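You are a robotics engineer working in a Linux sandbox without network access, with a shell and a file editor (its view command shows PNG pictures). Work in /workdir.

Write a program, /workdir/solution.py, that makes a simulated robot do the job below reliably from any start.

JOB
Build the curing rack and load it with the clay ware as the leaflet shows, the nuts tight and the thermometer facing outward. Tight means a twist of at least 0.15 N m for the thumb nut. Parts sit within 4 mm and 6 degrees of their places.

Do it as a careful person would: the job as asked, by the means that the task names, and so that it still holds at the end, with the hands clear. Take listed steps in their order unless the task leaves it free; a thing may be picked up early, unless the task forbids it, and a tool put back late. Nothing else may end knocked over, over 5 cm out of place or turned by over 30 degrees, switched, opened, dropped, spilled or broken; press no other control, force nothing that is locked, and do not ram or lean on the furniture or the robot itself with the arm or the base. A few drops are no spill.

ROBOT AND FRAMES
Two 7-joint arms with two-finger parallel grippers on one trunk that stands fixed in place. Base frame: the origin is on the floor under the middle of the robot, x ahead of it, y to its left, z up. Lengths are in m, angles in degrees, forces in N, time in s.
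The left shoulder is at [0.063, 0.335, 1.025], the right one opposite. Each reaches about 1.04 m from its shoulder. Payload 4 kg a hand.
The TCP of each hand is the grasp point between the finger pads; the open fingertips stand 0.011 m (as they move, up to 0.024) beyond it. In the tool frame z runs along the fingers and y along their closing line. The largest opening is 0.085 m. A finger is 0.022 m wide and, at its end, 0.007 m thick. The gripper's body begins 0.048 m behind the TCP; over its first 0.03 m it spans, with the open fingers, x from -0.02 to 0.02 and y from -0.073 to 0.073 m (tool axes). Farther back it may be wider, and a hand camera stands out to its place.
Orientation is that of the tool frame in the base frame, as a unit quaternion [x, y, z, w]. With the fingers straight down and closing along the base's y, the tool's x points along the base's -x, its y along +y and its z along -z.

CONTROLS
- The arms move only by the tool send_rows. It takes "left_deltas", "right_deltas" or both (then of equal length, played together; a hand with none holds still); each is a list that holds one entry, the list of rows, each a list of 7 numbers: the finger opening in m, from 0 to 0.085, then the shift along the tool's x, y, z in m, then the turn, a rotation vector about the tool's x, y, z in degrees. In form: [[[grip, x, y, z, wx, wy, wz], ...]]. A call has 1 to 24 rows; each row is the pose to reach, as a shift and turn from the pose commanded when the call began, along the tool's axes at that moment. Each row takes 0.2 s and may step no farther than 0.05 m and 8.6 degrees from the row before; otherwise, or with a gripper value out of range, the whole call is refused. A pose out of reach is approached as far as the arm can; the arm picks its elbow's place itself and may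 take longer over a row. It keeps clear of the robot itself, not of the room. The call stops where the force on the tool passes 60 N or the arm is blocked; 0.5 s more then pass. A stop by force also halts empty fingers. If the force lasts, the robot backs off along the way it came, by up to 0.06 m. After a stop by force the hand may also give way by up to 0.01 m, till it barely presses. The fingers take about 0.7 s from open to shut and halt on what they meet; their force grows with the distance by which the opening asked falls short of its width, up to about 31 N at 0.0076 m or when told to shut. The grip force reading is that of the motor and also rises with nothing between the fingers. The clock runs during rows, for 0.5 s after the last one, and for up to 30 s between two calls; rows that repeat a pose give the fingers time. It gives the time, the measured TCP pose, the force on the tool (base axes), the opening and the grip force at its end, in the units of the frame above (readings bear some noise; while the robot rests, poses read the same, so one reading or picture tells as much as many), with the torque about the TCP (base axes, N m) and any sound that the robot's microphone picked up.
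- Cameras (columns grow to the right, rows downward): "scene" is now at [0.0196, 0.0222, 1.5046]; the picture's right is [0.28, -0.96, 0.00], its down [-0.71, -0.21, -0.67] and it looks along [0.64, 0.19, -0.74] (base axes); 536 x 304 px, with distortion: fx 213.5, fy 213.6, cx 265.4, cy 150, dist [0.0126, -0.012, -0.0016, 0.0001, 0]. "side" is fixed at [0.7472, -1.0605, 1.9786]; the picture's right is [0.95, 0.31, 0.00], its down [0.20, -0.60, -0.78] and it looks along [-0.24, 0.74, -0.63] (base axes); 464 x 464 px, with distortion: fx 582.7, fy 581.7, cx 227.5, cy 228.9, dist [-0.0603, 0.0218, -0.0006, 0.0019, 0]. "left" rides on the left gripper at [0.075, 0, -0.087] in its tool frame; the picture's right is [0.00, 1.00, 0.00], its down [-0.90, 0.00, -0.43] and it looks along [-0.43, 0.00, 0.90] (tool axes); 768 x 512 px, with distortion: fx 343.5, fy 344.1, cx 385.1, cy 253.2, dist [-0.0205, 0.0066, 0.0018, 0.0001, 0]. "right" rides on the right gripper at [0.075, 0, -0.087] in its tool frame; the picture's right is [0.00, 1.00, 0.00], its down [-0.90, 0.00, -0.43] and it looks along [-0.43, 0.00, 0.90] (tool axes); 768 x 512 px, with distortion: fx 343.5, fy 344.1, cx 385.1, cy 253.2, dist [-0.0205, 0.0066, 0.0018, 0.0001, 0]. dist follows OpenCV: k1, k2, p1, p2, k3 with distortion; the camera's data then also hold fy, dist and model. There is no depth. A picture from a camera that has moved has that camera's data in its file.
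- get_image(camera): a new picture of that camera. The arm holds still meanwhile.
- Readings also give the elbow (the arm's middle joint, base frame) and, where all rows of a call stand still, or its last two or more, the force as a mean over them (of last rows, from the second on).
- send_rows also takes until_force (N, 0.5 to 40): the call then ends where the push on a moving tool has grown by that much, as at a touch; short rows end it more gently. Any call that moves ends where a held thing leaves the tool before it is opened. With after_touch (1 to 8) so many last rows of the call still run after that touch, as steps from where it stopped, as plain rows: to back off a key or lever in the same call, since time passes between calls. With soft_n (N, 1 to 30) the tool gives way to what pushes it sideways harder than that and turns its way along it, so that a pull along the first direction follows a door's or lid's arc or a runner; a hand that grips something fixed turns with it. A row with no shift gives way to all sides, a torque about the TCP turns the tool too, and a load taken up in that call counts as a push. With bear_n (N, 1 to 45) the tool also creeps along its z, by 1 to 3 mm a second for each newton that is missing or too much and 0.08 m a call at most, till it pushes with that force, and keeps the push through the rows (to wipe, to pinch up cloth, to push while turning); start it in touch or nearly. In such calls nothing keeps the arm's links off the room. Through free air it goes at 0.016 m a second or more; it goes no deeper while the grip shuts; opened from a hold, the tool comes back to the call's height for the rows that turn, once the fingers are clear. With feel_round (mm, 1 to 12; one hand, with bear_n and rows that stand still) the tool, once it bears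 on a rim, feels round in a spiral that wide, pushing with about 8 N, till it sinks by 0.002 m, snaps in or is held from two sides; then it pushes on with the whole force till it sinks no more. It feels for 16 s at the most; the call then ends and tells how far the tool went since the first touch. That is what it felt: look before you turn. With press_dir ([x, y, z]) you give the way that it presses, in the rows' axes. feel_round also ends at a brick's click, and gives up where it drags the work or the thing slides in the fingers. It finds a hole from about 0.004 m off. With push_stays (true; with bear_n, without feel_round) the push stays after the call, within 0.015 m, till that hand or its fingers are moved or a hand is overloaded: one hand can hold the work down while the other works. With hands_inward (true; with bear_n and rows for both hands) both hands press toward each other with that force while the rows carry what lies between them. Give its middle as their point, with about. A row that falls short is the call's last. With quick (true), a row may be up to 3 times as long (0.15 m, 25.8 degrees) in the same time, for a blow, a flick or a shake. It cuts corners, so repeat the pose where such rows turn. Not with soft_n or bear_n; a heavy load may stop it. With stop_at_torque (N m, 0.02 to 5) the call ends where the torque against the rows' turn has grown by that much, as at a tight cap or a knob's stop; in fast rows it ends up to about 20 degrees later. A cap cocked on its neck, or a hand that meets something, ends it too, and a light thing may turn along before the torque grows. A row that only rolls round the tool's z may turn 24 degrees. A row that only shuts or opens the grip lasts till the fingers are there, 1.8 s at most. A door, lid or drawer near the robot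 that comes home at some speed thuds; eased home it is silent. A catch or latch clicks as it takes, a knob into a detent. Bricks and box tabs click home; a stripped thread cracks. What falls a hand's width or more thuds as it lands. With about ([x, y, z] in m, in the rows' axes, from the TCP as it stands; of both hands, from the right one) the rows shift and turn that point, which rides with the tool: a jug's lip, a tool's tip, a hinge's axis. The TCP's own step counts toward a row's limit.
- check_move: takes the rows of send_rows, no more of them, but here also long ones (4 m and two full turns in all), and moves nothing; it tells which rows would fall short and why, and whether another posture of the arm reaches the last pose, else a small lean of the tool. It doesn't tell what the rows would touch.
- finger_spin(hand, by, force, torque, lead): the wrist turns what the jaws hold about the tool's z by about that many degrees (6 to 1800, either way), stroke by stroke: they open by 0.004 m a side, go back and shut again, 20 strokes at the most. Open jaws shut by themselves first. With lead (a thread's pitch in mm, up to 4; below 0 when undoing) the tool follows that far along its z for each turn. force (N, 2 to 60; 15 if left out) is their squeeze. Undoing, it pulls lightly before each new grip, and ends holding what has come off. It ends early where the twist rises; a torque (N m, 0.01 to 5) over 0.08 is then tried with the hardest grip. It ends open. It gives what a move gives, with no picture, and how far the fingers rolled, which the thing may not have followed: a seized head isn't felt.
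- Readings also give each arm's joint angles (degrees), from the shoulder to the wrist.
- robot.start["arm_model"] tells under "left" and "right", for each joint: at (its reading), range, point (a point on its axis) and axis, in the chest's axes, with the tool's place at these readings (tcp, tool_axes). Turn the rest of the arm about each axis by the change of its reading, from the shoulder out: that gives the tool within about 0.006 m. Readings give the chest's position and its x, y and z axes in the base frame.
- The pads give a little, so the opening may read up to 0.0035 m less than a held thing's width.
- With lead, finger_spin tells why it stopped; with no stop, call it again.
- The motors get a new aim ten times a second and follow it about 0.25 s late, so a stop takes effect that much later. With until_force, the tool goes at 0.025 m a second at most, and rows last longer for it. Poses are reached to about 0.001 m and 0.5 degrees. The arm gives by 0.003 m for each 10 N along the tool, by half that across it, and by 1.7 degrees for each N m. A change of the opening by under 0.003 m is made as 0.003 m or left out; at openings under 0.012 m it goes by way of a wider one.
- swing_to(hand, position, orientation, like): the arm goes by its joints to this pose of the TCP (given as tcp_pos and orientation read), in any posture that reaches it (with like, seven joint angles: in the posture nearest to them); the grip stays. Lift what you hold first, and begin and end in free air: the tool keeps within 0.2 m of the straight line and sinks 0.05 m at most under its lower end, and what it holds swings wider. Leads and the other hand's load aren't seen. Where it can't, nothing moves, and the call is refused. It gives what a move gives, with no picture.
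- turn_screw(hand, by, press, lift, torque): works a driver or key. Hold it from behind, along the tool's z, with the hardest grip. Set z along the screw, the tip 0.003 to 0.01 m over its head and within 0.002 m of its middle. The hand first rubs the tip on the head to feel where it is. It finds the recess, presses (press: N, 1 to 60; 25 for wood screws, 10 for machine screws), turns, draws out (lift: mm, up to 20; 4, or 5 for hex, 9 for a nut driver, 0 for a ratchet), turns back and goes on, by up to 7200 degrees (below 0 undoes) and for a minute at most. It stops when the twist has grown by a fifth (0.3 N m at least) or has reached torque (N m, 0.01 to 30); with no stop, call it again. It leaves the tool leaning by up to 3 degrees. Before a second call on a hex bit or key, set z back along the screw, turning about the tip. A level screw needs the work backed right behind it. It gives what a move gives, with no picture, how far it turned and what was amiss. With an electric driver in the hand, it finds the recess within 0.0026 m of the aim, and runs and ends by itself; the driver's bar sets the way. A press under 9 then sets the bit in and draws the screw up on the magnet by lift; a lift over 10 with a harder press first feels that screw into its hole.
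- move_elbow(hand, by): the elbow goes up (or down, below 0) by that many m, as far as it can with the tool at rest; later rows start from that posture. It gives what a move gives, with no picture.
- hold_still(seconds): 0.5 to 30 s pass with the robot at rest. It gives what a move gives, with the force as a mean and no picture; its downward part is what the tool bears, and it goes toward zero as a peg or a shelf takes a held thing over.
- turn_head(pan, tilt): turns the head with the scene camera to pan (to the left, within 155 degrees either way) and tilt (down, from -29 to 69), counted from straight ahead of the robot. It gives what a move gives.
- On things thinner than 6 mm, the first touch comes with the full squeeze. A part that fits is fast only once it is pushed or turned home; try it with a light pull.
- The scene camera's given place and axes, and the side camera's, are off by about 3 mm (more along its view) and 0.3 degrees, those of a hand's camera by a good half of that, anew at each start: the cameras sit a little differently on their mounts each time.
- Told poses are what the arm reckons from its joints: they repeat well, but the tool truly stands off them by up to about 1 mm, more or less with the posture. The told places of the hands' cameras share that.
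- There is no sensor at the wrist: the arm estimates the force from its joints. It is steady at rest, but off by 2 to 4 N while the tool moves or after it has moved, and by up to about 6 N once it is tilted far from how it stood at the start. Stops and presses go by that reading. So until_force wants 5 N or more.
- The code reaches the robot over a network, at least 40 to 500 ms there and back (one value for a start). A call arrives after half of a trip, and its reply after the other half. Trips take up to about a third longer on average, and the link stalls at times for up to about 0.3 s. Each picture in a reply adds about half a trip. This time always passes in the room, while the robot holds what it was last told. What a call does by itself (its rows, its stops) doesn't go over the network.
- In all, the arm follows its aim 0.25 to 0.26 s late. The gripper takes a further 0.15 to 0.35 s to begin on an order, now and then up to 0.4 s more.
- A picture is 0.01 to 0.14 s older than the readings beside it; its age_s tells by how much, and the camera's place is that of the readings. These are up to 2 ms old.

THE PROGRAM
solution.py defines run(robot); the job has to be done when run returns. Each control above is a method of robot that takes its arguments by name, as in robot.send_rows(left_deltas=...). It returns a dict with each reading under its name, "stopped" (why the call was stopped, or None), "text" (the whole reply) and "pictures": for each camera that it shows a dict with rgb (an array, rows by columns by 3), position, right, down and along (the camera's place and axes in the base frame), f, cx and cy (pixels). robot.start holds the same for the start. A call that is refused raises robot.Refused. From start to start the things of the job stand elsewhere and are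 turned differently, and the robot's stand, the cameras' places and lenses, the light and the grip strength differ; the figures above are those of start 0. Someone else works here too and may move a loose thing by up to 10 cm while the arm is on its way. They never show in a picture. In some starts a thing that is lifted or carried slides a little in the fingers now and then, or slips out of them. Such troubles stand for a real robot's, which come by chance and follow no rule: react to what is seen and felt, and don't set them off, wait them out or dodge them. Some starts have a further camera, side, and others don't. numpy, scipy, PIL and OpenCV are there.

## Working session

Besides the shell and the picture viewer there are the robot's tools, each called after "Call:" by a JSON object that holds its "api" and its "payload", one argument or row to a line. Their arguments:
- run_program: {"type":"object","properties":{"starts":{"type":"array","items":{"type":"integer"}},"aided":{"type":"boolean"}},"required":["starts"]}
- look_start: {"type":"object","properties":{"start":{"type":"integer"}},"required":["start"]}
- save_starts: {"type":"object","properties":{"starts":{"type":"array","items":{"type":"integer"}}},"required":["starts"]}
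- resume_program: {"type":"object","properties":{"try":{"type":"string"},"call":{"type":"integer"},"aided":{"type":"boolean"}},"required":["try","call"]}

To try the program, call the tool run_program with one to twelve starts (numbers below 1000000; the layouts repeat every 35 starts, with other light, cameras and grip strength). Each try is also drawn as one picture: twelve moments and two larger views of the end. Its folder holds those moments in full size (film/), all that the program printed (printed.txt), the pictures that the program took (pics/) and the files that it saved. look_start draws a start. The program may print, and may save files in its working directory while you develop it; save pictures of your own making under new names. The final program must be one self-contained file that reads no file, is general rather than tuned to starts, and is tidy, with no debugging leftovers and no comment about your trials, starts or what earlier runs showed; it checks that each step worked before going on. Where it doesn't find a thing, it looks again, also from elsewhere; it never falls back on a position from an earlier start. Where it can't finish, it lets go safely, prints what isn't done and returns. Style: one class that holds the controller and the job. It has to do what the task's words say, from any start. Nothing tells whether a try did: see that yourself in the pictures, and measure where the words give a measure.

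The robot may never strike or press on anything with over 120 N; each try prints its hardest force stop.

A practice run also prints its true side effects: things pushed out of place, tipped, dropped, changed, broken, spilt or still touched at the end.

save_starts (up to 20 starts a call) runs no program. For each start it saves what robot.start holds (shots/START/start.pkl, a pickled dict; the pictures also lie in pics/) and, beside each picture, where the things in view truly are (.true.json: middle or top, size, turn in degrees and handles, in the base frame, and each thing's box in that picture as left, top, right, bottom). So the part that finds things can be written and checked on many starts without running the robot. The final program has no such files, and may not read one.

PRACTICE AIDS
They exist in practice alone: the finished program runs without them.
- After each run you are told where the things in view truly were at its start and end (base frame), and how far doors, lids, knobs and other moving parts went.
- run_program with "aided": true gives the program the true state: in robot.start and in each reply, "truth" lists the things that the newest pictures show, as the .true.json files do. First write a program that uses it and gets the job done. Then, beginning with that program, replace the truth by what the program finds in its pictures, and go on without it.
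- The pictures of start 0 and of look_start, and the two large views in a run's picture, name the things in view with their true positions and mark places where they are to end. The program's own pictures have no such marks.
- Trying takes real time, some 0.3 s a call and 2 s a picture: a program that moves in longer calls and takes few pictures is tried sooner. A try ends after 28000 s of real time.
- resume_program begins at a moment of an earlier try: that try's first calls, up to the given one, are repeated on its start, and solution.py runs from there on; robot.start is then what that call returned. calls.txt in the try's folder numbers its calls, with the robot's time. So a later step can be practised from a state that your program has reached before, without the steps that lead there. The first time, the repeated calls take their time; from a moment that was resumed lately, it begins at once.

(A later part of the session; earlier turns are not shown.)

```bash
cd /workdir; ls; ls runs | tail -20; wc -l src/*.py dev/hooks.py; cat mk.sh
```

```text
dev
mk.sh
pics
runs
shots
solution.py
src
src_v1
start0
018_start50
018_start52
018_start54
018_start57
018_start59
018_start62
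018_start66
018_start68
019_start2
019_start20
019_start3
019_start5
020_start0
020_start14
020_start2
020_start20
020_start3
020_start43
020_start5
020_start62
  260 src/p1.py
  394 src/p2.py
  165 src/p3.py
  527 src/p4.py
  102 dev/hooks.py
 1448 total
#!/bin/bash
cd /workdir; cat src/p1.py src/p2.py src/p3.py src/p4.py > solution.py
for f in "$@"; do cat dev/$f.py >> solution.py; done
python3 -c "import ast;ast.parse(open('solution.py').read())"
```

```bash
cd /workdir; cat src/p1.py
```

```text
"""Builds the curing rack, loads the clay ware and fits the thermometer.

Every part is described once, by convex solids and drawn edges. That description
serves to find the part in the hand cameras' pictures, to measure it there, and to
keep the hands clear of it. Poses are 4 x 4 matrices, lengths metres, angles degrees.
A part's own frame has its origin in the middle of its foot and z upward.
"""
import itertools
from functools import lru_cache
from types import SimpleNamespace as Record

import cv2
import numpy as np
from scipy.optimize import least_squares
from scipy.spatial import ConvexHull
from scipy.spatial.transform import Rotation

# ---------------------------------------------------------------------- poses


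def shift(x=0.0, y=0.0, z=0.0):
    pose = np.eye(4)
    pose[:3, 3] = x, y, z
    return pose


def turn(x=0.0, y=0.0, z=0.0):
    """The turn by a rotation vector."""
    pose = np.eye(4)
    pose[:3, :3] = cv2.Rodrigues(np.radians([x, y, z], dtype=float))[0]
    return pose


def inverse(pose):
    return np.linalg.inv(pose)


def carry(pose, points):
    """Points of a frame in its parent frame; pose may be a stack of poses."""
    return np.asarray(points) @ np.swapaxes(pose[..., :3, :3], -1, -2) + pose[..., None, :3, 3]


def rotation_vector(pose):
    return Rotation.from_matrix(pose[:3, :3]).as_rotvec(degrees=True)


def norm(vectors):
    return np.linalg.norm(vectors, axis=-1)


def angle_between(a, b):
    return np.degrees(np.arccos(np.clip(a @ b / (norm(a) * norm(b)), -1, 1)))


def heading(pose):
    return np.degrees(np.arctan2(pose[1, 0], pose[0, 0]))


UP = np.array([0.0, 0.0, 1.0])
DOWN = turn(y=180)

# --------------------------------------------------------------------- shapes


def solid(points, skin=None, edges=(), tint=None):
    """A convex solid. skin holds dense surface points where it is curved."""
    points = np.asarray(points, float)
    planes = np.unique(ConvexHull(points).equations.round(6), axis=0)
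    middle = (points.min(0) + points.max(0)) / 2
    return Record(points=points, planes=planes, skin=skin, edges=list(edges), tint=tint,
                  middle=middle, radius=norm(points - middle).max())


def line(a, b):
    """Sample points along a straight edge, each with the edge's direction."""
    a, b = np.asarray(a, float), np.asarray(b, float)
    count = int(np.clip(round(2 + norm(b - a) / 0.012), 2, 24)) if norm(b - a) > 0.006 else 0
    along = ((np.arange(count) + 1) / (count + 1))[:, None]
    return np.hstack([a + along * (b - a), np.tile((b - a) / norm(b - a), (count, 1))])


def circle(radius, pose, count=24):
    a = (np.arange(count) + 0.5) * 2 * np.pi / count
    rim, along = np.c_[np.cos(a), np.sin(a), 0 * a], np.c_[-np.sin(a), np.cos(a), 0 * a]
    return np.hstack([carry(pose, radius * rim), along @ pose[:3, :3].T])


def rectangle(length, width, pose):
    corners = carry(pose, np.array([[1, 1, 0], [-1, 1, 0], [-1, -1, 0], [1, -1, 0]]) * [length / 2, width / 2, 0])
    return np.vstack([line(corners[i - 1], corners[i]) for i in range(4)])


def box(length, width, height, pose, tint=None):
    """A box that stands on the origin of pose."""
    corners = carry(pose, list(itertools.product((-length / 2, length / 2), (-width / 2, width / 2), (0, height))))
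    edges = [rectangle(length, width, pose @ shift(z=height))]
    if height > 0.006:
        edges += [rectangle(length, width, pose)] + [line(corners[i], corners[i + 1]) for i in range(0, 8, 2)]
    return solid(corners, edges=edges, tint=tint)


def lathe(heights, radii, pose=np.eye(4), tint=None):
    """A body of revolution about the z axis of pose."""
    def rings(count):
        return np.vstack([circle(r, pose @ shift(z=z), count)[:, :3] for z, r in zip(heights, radii)])
    return solid(rings(12), skin=rings(60), tint=tint)


def ring(inner, outer, height, pose):
    wall = lathe((0, height), (outer, outer), pose)
    return solid(wall.points, edges=[circle(r, pose @ shift(z=height)) for r in (inner, outer)])


def socket(inner, outer, height, pose, tint=None):
    tube = box(outer, outer, height, pose, tint)
    tube.edges.append(rectangle(inner, inner, pose @ shift(z=height)))
    return tube


def kind(name, solids, marks=(), symmetry=1, lying=(), holder=None, **more):
    """A kind of part. symmetry counts its like positions about z; lying lists its fallen poses."""
    points = np.vstack([s.points for s in solids])
    middle = (points.min(0) + points.max(0)) / 2
    return Record(name=name, solids=solids, points=points, middle=middle, radius=norm(points - middle).max(),
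                  planes=np.vstack([s.planes for s in solids]),
                  first_points=np.cumsum([0] + [len(s.points) for s in solids[:-1]]),
                  first_planes=np.cumsum([0] + [len(s.planes) for s in solids[:-1]]),
                  edges=np.vstack([np.zeros((0, 6))] + [e for s in solids for e in s.edges] + list(marks)),
                  symmetry=symmetry, spins=[turn(z=360 * i / symmetry) for i in range(symmetry)],
                  lying=[shift(z=-carry(pose, points)[:, 2].min()) @ pose for pose in lying],
                  holder=holder, **more)


# ---------------------------------------------------------------------- parts

COUNTER, BOARD = 0.915, 0.925
FLOOR, PLATE, SHOULDER, STUD, THREAD = 0.004, 0.003, 0.095, 0.0135, 0.0055
CORNERS = [(x, y) for x in (-0.132, 0.132) for y in (-0.063, 0.063)]
RINGS = (-0.084, 0.0, 0.084)
BRASS_SOCKET = shift(-0.042, -0.0579, PLATE)
ROUND = 24
DIAL = shift(z=0.045) @ turn(x=90)
PITCHES = range(-40, 41, 10)


def fingertip(opening):
    """How far the fingertips stand beyond the TCP."""
    return np.sqrt(0.0575 ** 2 - (opening / 2 - 0.0055) ** 2) - 0.033


def handling(width, opening, height, depth, pitches, entry, play, hover, spins=(0,), rolls=(0,), spare=0.002):
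    """How a part is gripped: across width, at height, depth behind the fingertips, these keeping spare over its foot.

    The hand looks at it from hover above the grip. It first meets its seat entry above its final height, and
    has to be brought there to within play."""
    grips = [shift(z=height) @ turn(z=spin) @ turn(x=roll) @ turn(y=pitch) @ DOWN @ shift(z=depth - fingertip(width))
             for spin in spins for roll in rolls for pitch in pitches]
    return dict(width=width, opening=opening, grips=grips, entry=entry, play=play, hover=hover, spare=spare)


POST_HOLDER = kind("holder", [socket(0.0152, 0.0232, 0.02, np.eye(4))])
STEM_HOLDER = kind("holder", [socket(0.0112, 0.0192, 0.014, np.eye(4))])
PAN = kind(
    "pan",
    [box(0.3, 0.165, FLOOR, np.eye(4), "blue")]
    + [socket(0.0145, 0.0207, 0.0235, shift(x, y, FLOOR)) for x, y in CORNERS]
    + [ring(0.0282, 0.032, 0.005, shift(x, 0, FLOOR)) for x in RINGS]
    + [solid(box(0.3, 0.002, 0.0134, shift(y=y)).points) for y in (-0.0815, 0.0815)]
    + [solid(box(0.002, 0.165, 0.0134, shift(x=x)).points) for x in (-0.149, 0.149)],
    [rectangle(0.3 - wall, 0.165 - wall, shift(z=0.0134)) for wall in (0, 0.006)], symmetry=2)
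POT = kind(
    "pot",
    [lathe((0, .006, .015, .025, .033, .0575, .0605), (.0228, .0267, .0311, .0352, .0348, .0289, .0266), tint="dark")],
    symmetry=ROUND, lying=[turn(y=95), turn(y=180)],
    **handling(0.071, 0.085, 0.028, 0.012, PITCHES, entry=0.005, play=0.0015, hover=0.06))
BEAKER = kind(
    "beaker",
    [lathe((0, .006, .015, .025, .035, .045, .0515), (.0176, .0202, .0234, .0254, .0263, .0266, .0257), tint="dark")],
    symmetry=ROUND, lying=[turn(y=85), turn(y=180)],
    **handling(0.0525, 0.07, 0.04, 0.016, PITCHES, entry=0.005, play=0.0015, hover=0.055))
POST = kind(
    "post",
    [box(0.0138, 0.0138, SHOULDER, np.eye(4)),
     lathe((0, STUD - .003, STUD - .001, STUD), (.0029, .0029, .0022, .0005), shift(z=SHOULDER)),
     solid(box(0.013, 0.013, 0.002, shift(z=SHOULDER - 0.002)).points, tint="steel")],
    symmetry=4, lying=[turn(y=90)], holder=POST_HOLDER,
    **handling(0.014, 0.04, 0.06, 0.012, PITCHES, entry=0.024, play=0.0005, hover=0.075))
DECK = kind(
    "deck",
    [box(0.3003, 0.165, PLATE, np.eye(4)), socket(0.0106, 0.0166, 0.0156, BRASS_SOCKET, "brass")]
    + [ring(0.0224, 0.026, 0.005, shift(x, 0, PLATE)) for x in RINGS]
    + [box(0.17, 0.002, 0.0146, shift(0, y, PLATE)) for y in (-0.0813, 0.0813)]
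    + [box(0.003, 0.0435, 0.0288, shift(x, 0, PLATE)) for x in (-0.1485, 0.1485)],
    [circle(0.0044, shift(x, y, PLATE), 12) for x, y in CORNERS]
    + [circle(0.0038, shift(x, y, PLATE), 10) for x in (-0.042, 0.042) for y in (0.022, 0.05)],
    **handling(0.052, 0.066, PLATE, 0, (0,), entry=STUD, play=0.0007, hover=0.06, spins=(90, -90), spare=PLATE + 0.0003))
NUT = kind(
    "nut",
    [lathe((0.004, 0.0149), (0.0126, 0.0126), tint="brass"), solid(lathe((0, 0.004), (0.007, 0.007)).points)],
    [circle(0.0126, shift(z=0.0149)), circle(0.0032, shift(z=0.0149), 12)],
    symmetry=ROUND, lying=[turn(y=90), turn(y=180)],
    **handling(0.0256, 0.038, 0.009, 0.006, (0, 15, -15, 25, -25), entry=0.0045, play=0.0006, hover=0.055, spare=0.003))
THERMOMETER = kind(
    "thermometer",
    [lathe((-0.007, 0.007), (0.0217, 0.0217), DIAL, "steel"), box(0.01, 0.01, 0.024, np.eye(4))],
    [circle(r, DIAL @ shift(z=z)) for r, z in ((0.0217, 0.007), (0.0217, -0.007), (0.0195, 0.007))],
    lying=[turn(x=90), turn(x=-90)], holder=STEM_HOLDER,
    **handling(0.044, 0.06, 0.045, 0.012, PITCHES, entry=0.0156, play=0.0005, hover=0.055, spins=(90, -90), rolls=(0, 20, -20)))
SHEET = shift(z=0.002) @ turn(y=-60) @ shift(x=0.15)
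LEAFLET = kind(
    "leaflet",
    [solid(list(itertools.product((0, 0.2), (-0.21, 0.21), (0,))) + [(0.15, y, 0.26) for y in (-0.21, 0.21)])],
    [rectangle(0.3, 0.42, SHEET)])


def thing(kind_of, pose, base=None):
    """A part at a pose; base is the part that it is fitted into."""
    return Record(kind=kind_of, pose=pose, base=base)


def moved(parts, motion):
    return [thing(part.kind, motion @ part.pose) for part in parts]


def middle_of(part):
    return carry(part.pose, part.kind.middle)[0]


def is_fallen(part):
    return part.pose[2, 2] < 0.8


# ----------------------------------------------------------------------- hand

CAMERA = shift(0.075, 0, -0.0872) @ turn(y=-25.512) @ turn(z=90)


@lru_cache(maxsize=None)
def hand_kind(millimetres):
    """The fingers and the palm at an opening, in the tool frame."""
    y, z = millimetres / 2000, fingertip(millimetres / 1000)
    sections = [(0.011, [(y, z), (y + .0068, z), (y + .0135, z - .018), (y + .0135, z - .0375), (y, z - .0375)]),
                (0.0135, [(y + .002, z - .04), (y + .0135, z - .025), (y + .032, z - .049), (y + .026, z - .058)]),
                (0.0195, [(y + .002, z - .042), (y + .011, z - .039), (y + .03, z - .052), (.066, -.09), (.006, -.078)])]
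    solids = [solid([(x, side * b, c) for x in (-half, half) for b, c in section])
              for half, section in sections for side in (-1, 1)]
    solids.append(solid(box(0.04, 0.06, 0.03, shift(z=-0.083)).points))
    return kind("hand", solids)


WRIST = kind("wrist", [lathe((-.33, -.15, -.11, -.085), (.05, .047, .04, .036)),
                       box(0.03, 0.05, 0.06, shift(-0.055, 0, -0.16)), box(0.06, 0.05, 0.09, shift(0.078, 0, -0.17))])
FINGER_EDGES = [  # of one open finger, in mm, with the darker side always the same; and their sample counts
    ((10.5, -48.42, 8.62), (10.49, -41.86, 8.52), 3), ((6.85, -42.48, 11.41), (-5.52, -42.43, 11.34), 4),
    ((-11.22, -42.65, 6.84), (-11.43, -42.75, -24.49), 8), ((10.65, -44.2, -24.6), (10.45, -44.33, 6.98), 8),
    ((10.64, -49.29, 0.62), (10.66, -49.16, 7.67), 3), ((10.38, -48.7, -25.36), (10.45, -44.31, -25.25), 3),
    ((11.79, -33.41, -43.1), (11.8, -24.2, -53.85), 8), ((17.06, -13.19, -51.99), (17.09, -7.06, -52.01), 5),
    ((18.3, -6.22, -52.91), (15.72, -0.6, -52.94), 4)]
```

```bash
cd /workdir; cat src/p2.py
```

```text
# ------------------------------------------------------------------- pictures


def make_view(picture, opening=None, mount=np.eye(4)):
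    """A picture, undistorted, with its projection; for a hand's camera also the hand at this opening."""
    told = shift(*picture["position"])
    told[:3, :3] = Rotation.from_matrix(np.array([picture["right"], picture["down"], picture["along"]]).T).as_matrix()
    lens = np.array([[picture["f"], 0, picture["cx"]], [0, picture.get("fy", picture["f"]), picture["cy"]], [0, 0, 1]])
    rgb = np.ascontiguousarray(picture["rgb"][..., :3], np.float32)
    maps = cv2.initUndistortRectifyMap(lens, np.array(picture.get("dist", [0] * 5), float), None, lens,
                                       rgb.shape[1::-1], cv2.CV_32FC1)
    rgb = cv2.GaussianBlur(cv2.remap(rgb, *maps, cv2.INTER_CUBIC, borderMode=cv2.BORDER_REPLICATE), (0, 0), 0.7)
    view = Record(rgb=np.maximum(rgb, 0), lens=lens, projection=lens @ inverse(told @ mount)[:3],
                  eye=(told @ mount)[:3, 3], tool=told @ inverse(CAMERA), maps={})
    view.dx, view.dy = (cv2.Sobel(view.rgb, -1, i, 1 - i, scale=0.125) for i in (1, 0))
    view.hand = [] if opening is None else [thing(hand_kind(round(opening * 1000)), view.tool)]
    view.clear = uncovered(view, view.hand)
    return view


def project(view, points):
    image = points @ view.projection[:, :3].T + view.projection[:, 3]
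    return image[..., :2] / np.maximum(image[..., 2:], 0.005)


def sample(image, pixels):
    """Values of an image at a two-dimensional array of pixels; zero outside it."""
    return cv2.remap(image, np.clip(pixels, -9, 9999).astype(np.float32), None, cv2.INTER_LINEAR)


def uncovered(view, parts):
    """The mask of the pixels that none of the parts covers."""
    mask = np.zeros(view.rgb.shape[:2], np.uint8)
    mask[4:-4, 4:-4] = 1
    for part in parts:
        for piece in part.kind.solids:
            outline = cv2.convexHull(project(view, carry(part.pose, piece.points)).clip(-9999, 9999).astype(np.int32))
            cv2.fillConvexPoly(mask, outline, 0)
            cv2.polylines(mask, [outline], True, 0, 9)
    return mask


def camera_mount(views):
    """How a hand's camera sits off its told place, from the edges of the open fingers."""
    edges = np.vstack([np.c_[np.linspace(a, b, 49)[np.linspace(1, 47, n).round().astype(int)],
                             np.tile(np.subtract(b, a), (n, 1))] for a, b, n in FINGER_EDGES]) / 1000
    edges = np.vstack([edges, edges * [1, -1, 1, -1, 1, -1]])
    spread = np.array([0.001, 0.001, 0.002, 0.09, 0.09, 0.09, 0.3])

    def mount(x):
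        return shift(*x[:3]) @ turn(*x[3:6])

    def pixels(x, ahead=0.0):
        image = carry(inverse(CAMERA @ mount(x)), edges[:, :3] + ahead * edges[:, 3:]) @ views[0].lens.T
        return image[:, :2] / image[:, 2:]

    def rises(view, x, steps):
        places = pixels(x)[:, None] + steps[:, None] * normals[:, None]
        return sample(view.dx, places).mean(2) * normals[:, :1] + sample(view.dy, places).mean(2) * normals[:, 1:]

    x, rows = np.zeros(7), np.arange(len(edges))
    normals = (pixels(x, 0.01) - pixels(x))[:, ::-1] * [1, -1]
    normals /= norm(normals)[:, None]
    slopes = np.stack([((pixels(1e-4 * way) - pixels(x)) * normals).sum(1) / 1e-4 for way in np.eye(7)[:3]])
    profiles = np.mean([rises(view, x, np.arange(-40, 40.1, 0.5)).clip(0, 10) for view in views], 0)
    grid = np.array(list(itertools.product(*[np.arange(-r, r + 0.1, 0.4) / 1000 for r in (5, 5, 8)])))
    x[:3] = grid[profiles[rows, (2 * (grid @ slopes + 40)).round().astype(int).clip(0, 160)].sum(1).argmax()]
    for reach in (2.5, 1.5):
        steps, start = np.arange(-reach - 0.5, reach + 0.6, 0.5), pixels(x)
        profiles = np.array([rises(view, x, steps) for view in views])
        best = profiles[..., 1:-1].argmax(2) + 1
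        a, b, c = (np.take_along_axis(profiles, best[..., None] + i, 2)[..., 0] for i in (-1, 0, 1))
        offsets, sure = steps[best] + 0.25 * (a - c) / np.minimum(a - 2 * b + c, -1e-6), (b > 2.5) & (b >= a) & (b >= c)
        x = least_squares(lambda y: np.r_[(((pixels(y) - start) * normals).sum(1) + y[6] - offsets)[sure],
                                          np.tile(0.1 * y / spread, 40 * len(views))],
                          x, loss="cauchy", f_scale=0.4, x_scale=spread).x
    return mount(x)


def hidden(view, points, part, margin):
    """Which points the part, grown by the margin, hides from the camera."""
    def nearby(body):
        along = np.clip(((body.middle - local) * sight).sum(1) / (sight * sight).sum(1), 0, 1)
        return np.flatnonzero(norm(local + along[:, None] * sight - body.middle) < body.radius + abs(margin))

    back = inverse(part.pose)
    local = carry(back, points)
    sight = carry(back, view.eye) - local
    near, found = nearby(part.kind), np.zeros(len(points), bool)
    if len(near):
        normals, offsets = part.kind.planes[:, :3].T, part.kind.planes[:, 3] - margin
        rate = sight[near] @ normals + 1e-12
        cross = -(local[near] @ normals + offsets) / rate
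        enter = np.maximum.reduceat(np.where(rate < 0, cross, 0), part.kind.first_planes, 1).clip(0)
        found[near] = (enter < np.minimum.reduceat(np.where(rate > 0, cross, 1), part.kind.first_planes, 1)).any(1)
    return found


def silhouette(view, points, count):
    """Evenly spaced points of the outline of a convex cloud, each with the outline's direction."""
    pixels = project(view, points).astype(np.float32)
    order = cv2.convexHull(pixels, returnPoints=False)[:, 0]
    order = np.r_[order, order[0]]
    length = np.r_[0, np.cumsum(norm(np.diff(pixels[order], axis=0)))]
    count = int(np.clip(length[-1] / 4, 8, count))
    steps = ((np.arange(count) + 0.5) * length[-1] / count + [[0], [-1.5], [1.5]]) % (length[-1] + 1e-6)
    here, before, after = np.stack([np.interp(steps, length, points[order, i]) for i in range(3)], 2)
    return np.hstack([here, (after - before) / (norm(after - before)[:, None] + 1e-12)])


def visible_edges(view, parts, others=None):
    """Points on the parts' edges that the camera sees, and the edges' normals in the picture.

    With others given, what these, the hand and the picture's border hide is left out as well."""
    edges = []
    for part in parts:
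        edges.append(np.hstack([carry(part.pose, part.kind.edges[:, :3]), part.kind.edges[:, 3:] @ part.pose[:3, :3].T]))
        edges += [silhouette(view, carry(part.pose, piece.skin), 64) for piece in part.kind.solids if piece.skin is not None]
    edges = np.vstack(edges)
    points = edges[:, :3]
    pixels = project(view, points)
    along = project(view, points + 1e-4 * edges[:, 3:]) - pixels
    seen = norm(along) > 0.02 * 1e-4 * view.lens[0, 0] / norm(points - view.eye)
    blockers = [(part, -0.0005) for part in parts]
    if others is not None:
        seen &= ((pixels > 5) & (pixels < np.array(view.rgb.shape[1::-1]) - 6)).all(1)
        blockers += [(part, 0.001) for part in view.hand + others]
    for part, margin in blockers:
        if seen.any():
            seen[seen] = ~hidden(view, points[seen], part, margin)
    along = along[seen] / norm(along[seen])[:, None]
    return points[seen], np.c_[along[:, 1], -along[:, 0]]


def nearest_edges(view, points, normals, reach):
    """For each point, how many pixels along its normal the best picture edge lies, and its strength."""
    steps = np.arange(-reach - 0.5, reach + 0.6, 0.5)
    pixels = project(view, points)[:, None] + steps[:, None] * normals[:, None]
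    dx, dy = sample(view.dx, pixels), sample(view.dy, pixels)
    nx, ny = normals[:, 0, None, None], normals[:, 1, None, None]
    across, aside = norm(dx * nx + dy * ny), norm(dy * nx - dx * ny)
    inner = across[:, 1:-1]
    peak = (inner >= across[:, 2:]) & (inner > across[:, :-2]) & (aside[:, 1:-1] < 0.6 * inner)
    merit = peak * np.sqrt(inner) * np.exp(-(steps[1:-1] / reach) ** 2)
    rows, best = np.arange(len(points)), merit.argmax(1) + 1
    a, b, c = (across[rows, best + i] for i in (-1, 0, 1))
    return steps[best] + 0.25 * (a - c) / np.minimum(a - 2 * b + c, -1e-6), b * peak.any(1)


def fit(view, parts, others, freedom, reaches=(5, 3, 2, 2), pivot=None, focus=1.0):
    """Moves the parts as one body onto the picture's edges.

    freedom is the likely size of the shift along and the turn about each axis of the pivot; edges farther from
    it than focus count less. Returns the motion, its quality (0 to about 2) and the share of edges in view."""
    pivot = shift(*middle_of(parts[0])) if pivot is None else pivot
    scale = np.r_[freedom[:3], np.radians(freedom[3:])]
    total, motion = np.zeros(6), np.eye(4)
    for reach in (*reaches, None):
        points, normals = visible_edges(view, moved(parts, motion), others)
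        if len(points) < 8:
            return Record(motion=motion, quality=0.0, share=0.0)
        offsets, strength = nearest_edges(view, points, normals, reach or 2)
        if reach is None:
            break
        pixels, arms = project(view, points), points - carry(motion, pivot[:3, 3])
        ways = [pivot[:3, i] for i in range(3)] + [np.cross(pivot[:3, i], arms) for i in range(3)]
        slopes = np.stack([((project(view, points + 1e-5 * way) - pixels) * normals).sum(1) for way in ways], 1) * scale / 1e-5
        step, trust = np.zeros(6), np.minimum(strength / 8, 1) / (1 + (norm(arms) / focus) ** 2)
        for spread in (reach, reach / 2, reach / 4, reach / 4):
            weights = trust / (1 + ((offsets - slopes @ step) / spread) ** 2)
            step = np.linalg.solve(slopes.T @ (slopes * weights[:, None]) + np.eye(6), slopes.T @ (weights * offsets) - total)
        total += step
        motion = pivot @ shift(*(total * scale)[:3]) @ turn(*np.degrees(total * scale)[3:]) @ inverse(pivot)
    match = np.mean(np.minimum(strength / 4, 1) * (abs(offsets) < 1.2))
    likeness = scan(view, thing(parts[0].kind, motion @ parts[0].pose), points, normals, np.zeros((1, 3)), 1.5)[0]
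    return Record(motion=motion, quality=match + likeness,
                  share=len(points) / max(len(visible_edges(view, moved(parts, motion))[0]), 1))


def direction_map(view, blur):
    """Edge directions as doubled angles, so that texture averages out; and where the view is clear."""
    if blur not in view.maps:
        xx, yy, xy = ((a * b) @ np.ones(3, np.float32) for a, b in
                      ((view.dx, view.dx), (view.dy, view.dy), (view.dx, view.dy)))
        weight = view.clear / (xx + yy + 30)
        layers = cv2.merge([(xx - yy) * weight, 2 * xy * weight, view.clear.astype(np.float32)])
        view.maps[blur] = cv2.GaussianBlur(layers, (0, 0), blur)
    return view.maps[blur]


def tint_map(view, tint):
    """How well each pixel has the tint (0 to 1) against the picture's usual colour; and where the view is clear."""
    if tint not in view.maps:
        logs = np.log(view.rgb + 6)
        red, green, blue = cv2.split(logs - np.median(logs[::4, ::4][view.clear[::4, ::4] > 0], axis=0).astype(np.float32))
        value = {"dark": (-0.5 - green) / 0.5,
                 "blue": (blue - red - 0.45) / 0.3,
                 "brass": (green - blue - 0.3) / 0.3,
                 "steel": np.minimum((blue - red + 0.15) / 0.4, (green + 0.8) / 0.3)}[tint]
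        view.maps[tint] = cv2.merge([np.clip(value, 0, 1) * view.clear, view.clear.astype(np.float32)])
    return view.maps[tint]


def scan(view, part, points, normals, offsets, blur):
    """How well the picture shows these edges, and the part's tint within its outline, at each of the offsets."""
    moves = (view.projection[:, :3] @ offsets.T).astype(np.float32)[:, None]

    def values(image, places):
        u, v, w = (view.projection[:, :3] @ places.T + view.projection[:, 3:]).astype(np.float32)[..., None] + moves
        w = 1 / np.maximum(w, 0.02)
        return cv2.remap(image, u * w, v * w, cv2.INTER_LINEAR)

    found, (nx, ny) = values(direction_map(view, blur), points), normals.T.astype(np.float32)
    score = (nx * nx - ny * ny) @ found[..., 0] + 2 * nx * ny @ found[..., 1]
    score /= np.maximum(found[..., 2].sum(0), 0.6 * len(points))
    for piece in part.kind.solids:
        if piece.tint:
            middle = carry(part.pose, piece.middle)
            spokes = silhouette(view, carry(part.pose, piece.points), 12)[:, :3] - middle
            for weight, length in ((0.6, 0.7), (-0.6, 1.15 + 0.004 / norm(spokes)[:, None])):
                tinted, clear = values(tint_map(view, piece.tint), middle + length * spokes).sum(0).T
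                score += weight * tinted / np.maximum(clear, 0.4 * len(spokes))
    return score


def sightings(view, parts, guesses, half, count, blur, others=None, mask=None):
    """The most promising motions of the parts within half a square's side of each of the guessed ones.

    What the others hide is left out. With a mask, only places count where the part's middle falls on it."""
    part = parts[0]
    stride = 1.5 * blur * max(view.eye[2] - carry(guesses[0], middle_of(part))[0, 2], 0.08) / view.lens[0, 0]
    steps = np.linspace(-half, half, 1 + 2 * int(np.ceil(half / stride)))
    offsets = np.stack(np.meshgrid(steps, steps, 0), -1).reshape(-1, 3)
    peaks = []
    for guess in guesses:
        group, scores = moved(parts, guess), np.zeros(len(offsets), np.float32)
        usable = scores == 0 if mask is None else sample(mask, project(view, middle_of(group[0]) + offsets)[None])[0] > 0
        points, normals = visible_edges(view, group, others) if usable.any() else ((), ())
        if len(points):
            few = np.linspace(0, len(points) - 1, min(len(points), 50 if mask is not None else 400)).astype(int)
            scores[usable] = scan(view, group[0], points[few], normals[few], offsets[usable], blur)
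            scores *= scores == cv2.dilate(scores.reshape(len(steps), -1), np.ones((5, 5))).ravel()
            peaks += [(scores[i], shift(*offsets[i]) @ guess) for i in np.argsort(-scores)[:3] if scores[i] > 0]
    kept = []
    for _, motion in sorted(peaks, key=lambda peak: -peak[0]):
        points = carry(motion @ part.pose, part.kind.points)
        if all(norm(points - other).max() > 3 * stride for _, other in kept):
            kept.append((motion, points))
            if len(kept) == count:
                break
    return [motion for motion, _ in kept]


def is_large(part):
    return part.kind.radius > 0.1


def yaw_step(part):
    """How finely the part's turn about the upright has to be searched; zero where it can't be seen."""
    if part.kind.symmetry == ROUND and abs(part.pose[2, 2]) > 0.8:
        return 0.0
    return 4.0 if is_large(part) else 15.0


def locate(view, parts, others, half=0.01, sweep=0.0):
    """Finds parts that lie within half of their poses and are turned about the upright by no more than sweep."""
    def search(start, half, step, count, blur, reaches):
        seen = visible_edges(view, moved(parts, start), others)[0]
        pivot = shift(*np.vstack([seen, carry(start, middle_of(parts[0]))]).mean(0))
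        guesses = [pivot @ turn(z=i * step) @ inverse(pivot) @ start for i in range(-count, count + 1)]
        results = []
        for guess in [start] + sightings(view, parts, guesses, half, 4, blur, others):
            results.append(fit(view, moved(parts, guess), others, [0.004, 0.004, 0.0007, 0, 0, step], reaches, pivot))
            results[-1].motion = results[-1].motion @ guess
        return max(results, key=lambda result: result.quality)

    step = yaw_step(parts[0])
    count = int(sweep / step) if step else 0
    if not is_large(parts[0]):
        return search(np.eye(4), half, step, count, 1.5, (4, 3, 2))
    rough = search(np.eye(4), half, step, count, 4.0, (6, 4, 3, 2))
    return search(rough.motion, 0.007, 1.0, 3, 1.0, (3, 2, 2))


def find(views, parts, known, number):
    """Searches the views for like groups of parts, given as one stands at the origin. Returns rated motions."""
    part, large = parts[0], is_large(parts[0])
    period = 360 / part.kind.symmetry if part.pose[2, 2] > 0.8 else 360
    yaws = np.arange(0, period, yaw_step(part) * (1 if large else 1.5)) if yaw_step(part) else [0]
    half = 0.5 if large else 0.05
    tiles = [(0.5, 0.1)] if large else list(itertools.product(np.arange(0.25, 0.9, 0.1), np.arange(-0.6, 0.8, 0.1)))
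    rough = []
    for view in views:
        mask = uncovered(view, view.hand + known)
        shown = [tile for tile in tiles if large or mask_meets(view, mask, middle_of(part) + (*tile, 0), half)]
        guesses = [shift(*tile) @ turn(z=yaw) for tile in shown for yaw in yaws]
        for guess in sightings(view, parts, guesses, half, 4 if large else 10, 4.0 if large else 1.5, mask=mask):
            result = fit(view, moved(parts, guess), known, [0.004, 0.004, 0, 0, 0, yaw_step(part)],
                         (6, 4, 2) if large else (3, 2))
            rough.append((result.quality * min(2 * result.share, 1), result.motion @ guess))
    rated = []
    for _, guess in apart(rough, part, 0.01)[:2 * number + 3]:
        group = moved(parts, guess)
        results = [locate(view, group, known, 0.008, min(period / 2, 8 if large else 45)) for view in views
                   if mask_meets(view, view.clear, middle_of(group[0]), 0)]
        results = [result for result in results if result.share > 0.5]
        if results:
            best = max(results, key=lambda result: result.quality)
            rated.append((sum(result.quality for result in results) / (len(results) + 0.2), best.motion @ guess))
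    return apart(rated, part, part.kind.radius * 0.6)


def find_leaflet(scene, views):
    """The leaflet's stand as the head sees it, measured more closely where a hand's view shows enough of it."""
    leaflet = [thing(LEAFLET, shift(z=COUNTER))]
    guesses = [shift(0.6, 0.1) @ turn(z=yaw) for yaw in range(-20, 21, 4)]
    options = [moved(leaflet, guess) for guess in sightings(scene, leaflet, guesses, 0.3, 8, 4.0)]
    results = [(locate(scene, option, [], 0.03, 4), option) for option in options]
    result, leaflet = max(results, key=lambda pair: pair[0].quality)
    leaflet = moved(leaflet, result.motion)
    for view in views:
        result = fit(view, leaflet, [], [0.008, 0.008, 0, 0, 0, 1.5], (12, 8, 4, 2))
        if result.share > 0.2 and result.quality > 1.2:
            leaflet = moved(leaflet, result.motion)
    return leaflet


def mask_meets(view, mask, middle, half):
    """Whether some of a level square around the middle falls on the mask."""
    points = middle + np.array(list(itertools.product((-half, 0, half), (-half, 0, half), (0,))))
    return sample(mask, project(view, points)[None]).any()


def apart(rated, part, distance):
    """The rated motions, best first, without those that put the part near a better one."""
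    kept = []
    for rating, motion in sorted(rated, key=lambda pair: -pair[0]):
        if all(norm(carry(motion - other, middle_of(part)))[0] > distance for _, other in kept):
            kept.append((rating, motion))
    return kept



def stood_up(part):
    """The part turned upright about its middle."""
    return thing(part.kind, shift(*middle_of(part)) @ turn(z=heading(part.pose)) @ shift(*-part.kind.middle))


def at_rest(view, parts, others, levels):
    """Measures parts that rest near their poses: upright on one of the levels, else aslant or fallen."""
    part, results = parts[0], []
    sweep, sight = yaw_step(part), middle_of(part) - view.eye
    if not is_fallen(part):
        upright = stood_up(part).pose
        for level in levels:
            guess = shift(*(sight * (level - upright[2, 3]) / sight[2])) @ upright @ inverse(part.pose)
            results.append(locate(view, moved(parts, guess), others, 0.012, sweep))
            results[-1].motion = results[-1].motion @ guess
    best = max(results or [locate(view, parts, others, 0.012, sweep)], key=lambda result: result.quality)
    if is_fallen(part) or not part.kind.holder:
        free = fit(view, moved(parts, best.motion), others, [0.004, 0.004, 0.008, 8, 8, sweep], (6, 5, 4, 3, 2, 2))
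        free.motion = free.motion @ best.motion
        lean = np.radians(angle_between((free.motion @ part.pose)[:3, 2], UP)) * part.kind.radius
        if lean > (0.004 if is_large(part) else 0.007) and free.quality > best.quality + 0.05:
            return free
    return best


def dial_side(view, part):
    """1 if the thermometer's face lies as its pose says, -1 if on the other side, 0 if the view can't tell."""
    def grey(radius):
        return sample(view.rgb, project(view, circle(radius, disc)[:, :3])[None])[0].mean(1)

    eye = carry(inverse(part.pose @ DIAL), view.eye)[0]
    disc = part.pose @ DIAL @ shift(z=0.007 * np.sign(eye[2]))
    if norm(eye) > 0.3 or abs(eye[2]) < 0.45 * norm(eye) or not sample(view.clear, project(view, disc[None, None, :3, 3])).all():
        return 0
    hub = min(grey(radius).min() for radius in (0.0005, 0.0015, 0.0025)) < 0.85 * np.median(grey(0.007))
    return int(np.sign(eye[2])) * (1 if hub else -1)


def in_hand(view, part):
    """Measures a held part. Returns the motion from its pose, and whether it has slid in the fingers."""
    pivot = view.tool @ shift(z=fingertip(part.kind.width) - 0.01)
    firm = fit(view, [part], [], [0.0006, 0.0004, 0.0006, 0.3, 0.7, 0.3], (4, 3, 2, 2), pivot)
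    best = firm
    for drop, pitch in itertools.product((0, 0.003, 0.006, 0.01), (0, -3, 3) if is_large(part) else (0, -6, 6, -14, 14)):
        guess = shift(z=-drop) @ pivot @ turn(y=pitch) @ inverse(pivot)
        result = fit(view, moved([part], guess), [], [0.002, 0.0004, 0.002, 0.5, 3, 1], (8, 5, 3, 2, 2), pivot)
        result.motion = result.motion @ guess
        best = max(best, result, key=lambda one: one.quality)
    slid = best.quality > firm.quality + 0.25
    return (best if slid else firm).motion, slid
```

```bash
cd /workdir; cat src/p3.py
```

```text
# ----------------------------------------------------------------------- arms

SIDES = {"left": 1, "right": -1}
REACH, UPPER_ARM, FOREARM = 0.722, 0.4208, 0.3143


def wrist_of(hand, tool):
    """The way from the shoulder to the wrist."""
    return tool[:3, 3] - 0.3095 * tool[:3, 2] - (0.06, 0.33 * SIDES[hand], 1.025)


def bearing(vector):
    return np.degrees(np.arctan2(vector[1], vector[0]))


def joint_angles(hand, tool):
    """The arm's joint angles for a tool pose, with the elbow up."""
    wrist, side = wrist_of(hand, tool), SIDES[hand]
    elbow = np.arccos(np.clip((wrist @ wrist - UPPER_ARM ** 2 - FOREARM ** 2) / (2 * UPPER_ARM * FOREARM), -1, 1))
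    lean = np.arccos(wrist[2] / norm(wrist)) - np.arctan2(FOREARM * np.sin(elbow), UPPER_ARM + FOREARM * np.cos(elbow))
    rest = (turn(z=bearing(wrist)) @ turn(y=np.degrees(lean + elbow))).T @ tool
    return np.degrees([-side * np.radians(bearing(wrist)), lean, 0, elbow, side * np.arctan2(rest[1, 2], rest[0, 2]),
                       np.arccos(np.clip(rest[2, 2], -1, 1)), side * np.arctan2(-rest[2, 1], rest[2, 0])])


def strain(hand, tool):
    """How awkward a tool pose is for the arm; infinite where it is out of range."""
    span, tilt = norm(wrist_of(hand, tool)), angle_between(tool[:3, 2], -UP)
    if not 0.36 < span < REACH or tilt > 62:
        return np.inf
    bend, roll = np.abs(joint_angles(hand, tool)[5:])
    if bend > 112 or roll > 160:
        return np.inf
    return (max(span - 0.64, 0) / 0.08) ** 2 + (roll / 160) ** 4 + (tilt / 45) ** 2


def within_reach(hand, tool):
    """The pose, drawn level toward the shoulder as far as the arm's length demands."""
    wrist = wrist_of(hand, tool)
    excess = norm(wrist[:2]) - np.sqrt(max((REACH + 0.004) ** 2 - wrist[2] ** 2, 0))
    return shift(*(-max(excess, 0) * wrist[:2] / norm(wrist[:2]))) @ tool


def tilt_and_yaw(hand, tool):
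    """Splits a tool's turn into a tilt and a yaw that is counted within the last joint's range."""
    axis = np.cross(-UP, tool[:3, 2])
    tilt = axis / (norm(axis) + 1e-12) * angle_between(-UP, tool[:3, 2])
    ahead = bearing(wrist_of(hand, tool))
    return np.r_[tilt, ahead + (heading(turn(*-tilt) @ tool @ DOWN) - ahead) % 360]


def glide(hand, start, goal, stride=0.03):
    """Poses along a straight way on which the last joint stays within its range."""
    a, b = (np.r_[pose[:3, 3], tilt_and_yaw(hand, pose)] for pose in (start, goal))
    count = int(np.ceil(max(norm(b[:3] - a[:3]) / stride, norm(b[3:] - a[3:]) / 6.5, 1)))
    return [shift(*p[:3]) @ turn(*p[3:6]) @ turn(z=p[6]) @ DOWN for p in np.linspace(a, b, count + 1)[1:]]


def gap(a, b):
    """A lower bound of the distance between two parts."""
    def beyond(one, other):
        points = carry(inverse(other.pose) @ one.pose, one.kind.points)
        heights = np.minimum.reduceat(points @ other.kind.planes[:, :3].T + other.kind.planes[:, 3], one.kind.first_points)
        return np.maximum.reduceat(heights, other.kind.first_planes, 1)

    rough = norm(middle_of(a) - middle_of(b)) - a.kind.radius - b.kind.radius
    return rough if rough > 0.02 else np.maximum(beyond(a, b), beyond(b, a).T).min()


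def clearance(body, obstacles):
    return min([1.0] + [gap(a, b) for a in body for b in obstacles])


def lowest(part):
    return carry(part.pose, part.kind.points)[:, 2].min()


def hand_body(opening):
    return [thing(hand_kind(round(opening * 1000)), np.eye(4)), thing(WRIST, np.eye(4))]


def crowding(tool, kind_of, obstacles, least=0.0015):
    """How tight the hand stands among the obstacles around a part of this kind; infinite if it would touch."""
    body = moved(hand_body(kind_of.opening), tool)
    room = min(clearance(body[:1], obstacles), clearance(body[1:], obstacles) - 0.006, lowest(body[1]) - BOARD - 0.02)
    return np.inf if room < least else (max(0.01 - room, 0) / 0.008) ** 2


def easiest(hand, tools, kind_of, obstacles):
    """The cost and the index of the best of these tool poses for taking or leaving a part."""
    strains = [max(strain(hand, tool), strain(hand, shift(z=kind_of.hover) @ tool)) for tool in tools]
    best = (np.inf, 0)
    for i in np.argsort(strains):
        if strains[i] >= best[0]:
            break
        best = min(best, (strains[i] + crowding(tools[i], kind_of, obstacles), i))
    return best


def grasp_on(part, grip):
    """The tool pose of a grip on the part, raised so that the fingertips clear what the part rests on."""
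    tool = part.pose @ grip
    fingers = thing(hand_kind(round(part.kind.width * 1000)), tool)
    floor = part.pose[2, 3] if part.pose[2, 2] > 0.99 else lowest(part)
    return shift(z=max(floor + part.kind.spare - lowest(fingers), 0)) @ tool


def stroke_range(hand, nut_pose, grip, obstacles):
    """The longest clockwise stroke of the hand about an upright nut: its first yaw and its length."""
    yaws = np.arange(0, -720, -10)
    tools = [nut_pose @ turn(z=yaw) @ grip for yaw in yaws[:36]]
    free = [strain(hand, tool) < np.inf and crowding(tool, NUT, obstacles) < np.inf for tool in tools]
    lengths = [len(list(itertools.takewhile(bool, (free + free)[i:i + 36]))) for i in range(36)]
    return yaws[np.argmax(lengths)], 10 * (max(lengths) - 1)


def plan_release(hand, kind_of, grip, goal, obstacles, onto_stud):
    """The cost of leaving a part in this grip at the goal, and the best of its like positions there."""
    if onto_stud:
        yaw, length = stroke_range(hand, goal @ shift(z=-THREAD), grip, obstacles)
        slanted = angle_between(grip[:3, 2], -UP) > 4
        return (np.inf if length < 90 else 1500 / length - 4.5 + 3 * slanted), turn(z=yaw)
    cost, i = easiest(hand, [goal @ spin @ grip for spin in kind_of.spins], kind_of, obstacles)
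    return cost, kind_of.spins[i]


def route(hand, start, goal, body, obstacles):
    """Poses from start to goal: up, across at the lowest height that is clear, and down."""
    def at(pose, height, back):
        return shift(-back, 0, height - pose[2, 3]) @ pose

    floor = max(start[2, 3], goal[2, 3])
    choices = [(height, back) for height in np.arange(floor, max(floor + 0.01, 1.26), 0.015) for back in (0, 0.08, 0.16)]
    best = (-np.inf, [])
    for height, back in sorted(choices, key=lambda choice: choice[0] + choice[1] / 2):
        corners = [start, at(start, height, 0), at(start, height, back), at(goal, height, back), at(goal, height, 0), goal]
        legs = [glide(hand, a, b) for a, b in zip(corners, corners[1:]) if not np.allclose(a, b)]
        path, room = [], 1.0
        for pose in itertools.chain(*legs):
            path.append(within_reach(hand, pose))
            if min(norm(path[-1][:2, 3] - end[:2, 3]) + norm(rotation_vector(inverse(end) @ pose)) / 100
                   for end in (start, goal)) > 0.004:
                room = min(room, clearance(moved(body, path[-1]), obstacles), 1.0 if norm(wrist_of(hand, pose)) > 0.33 else -1.0)
            if room <= best[0]:
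                break
        if room > best[0]:
            best = (room, path)
        if room > 0.012:
            break
    return best[1]


def overlook(x, y, height=1.33):
    """The tool pose whose camera looks straight down from here."""
    return shift(x, y, height) @ turn(z=-90) @ turn(x=180) @ inverse(CAMERA)


def parking(hand):
    return overlook(0.36, 0.55 * SIDES[hand])


def place_of(seat):
    return seat.host.pose @ seat.offset
```

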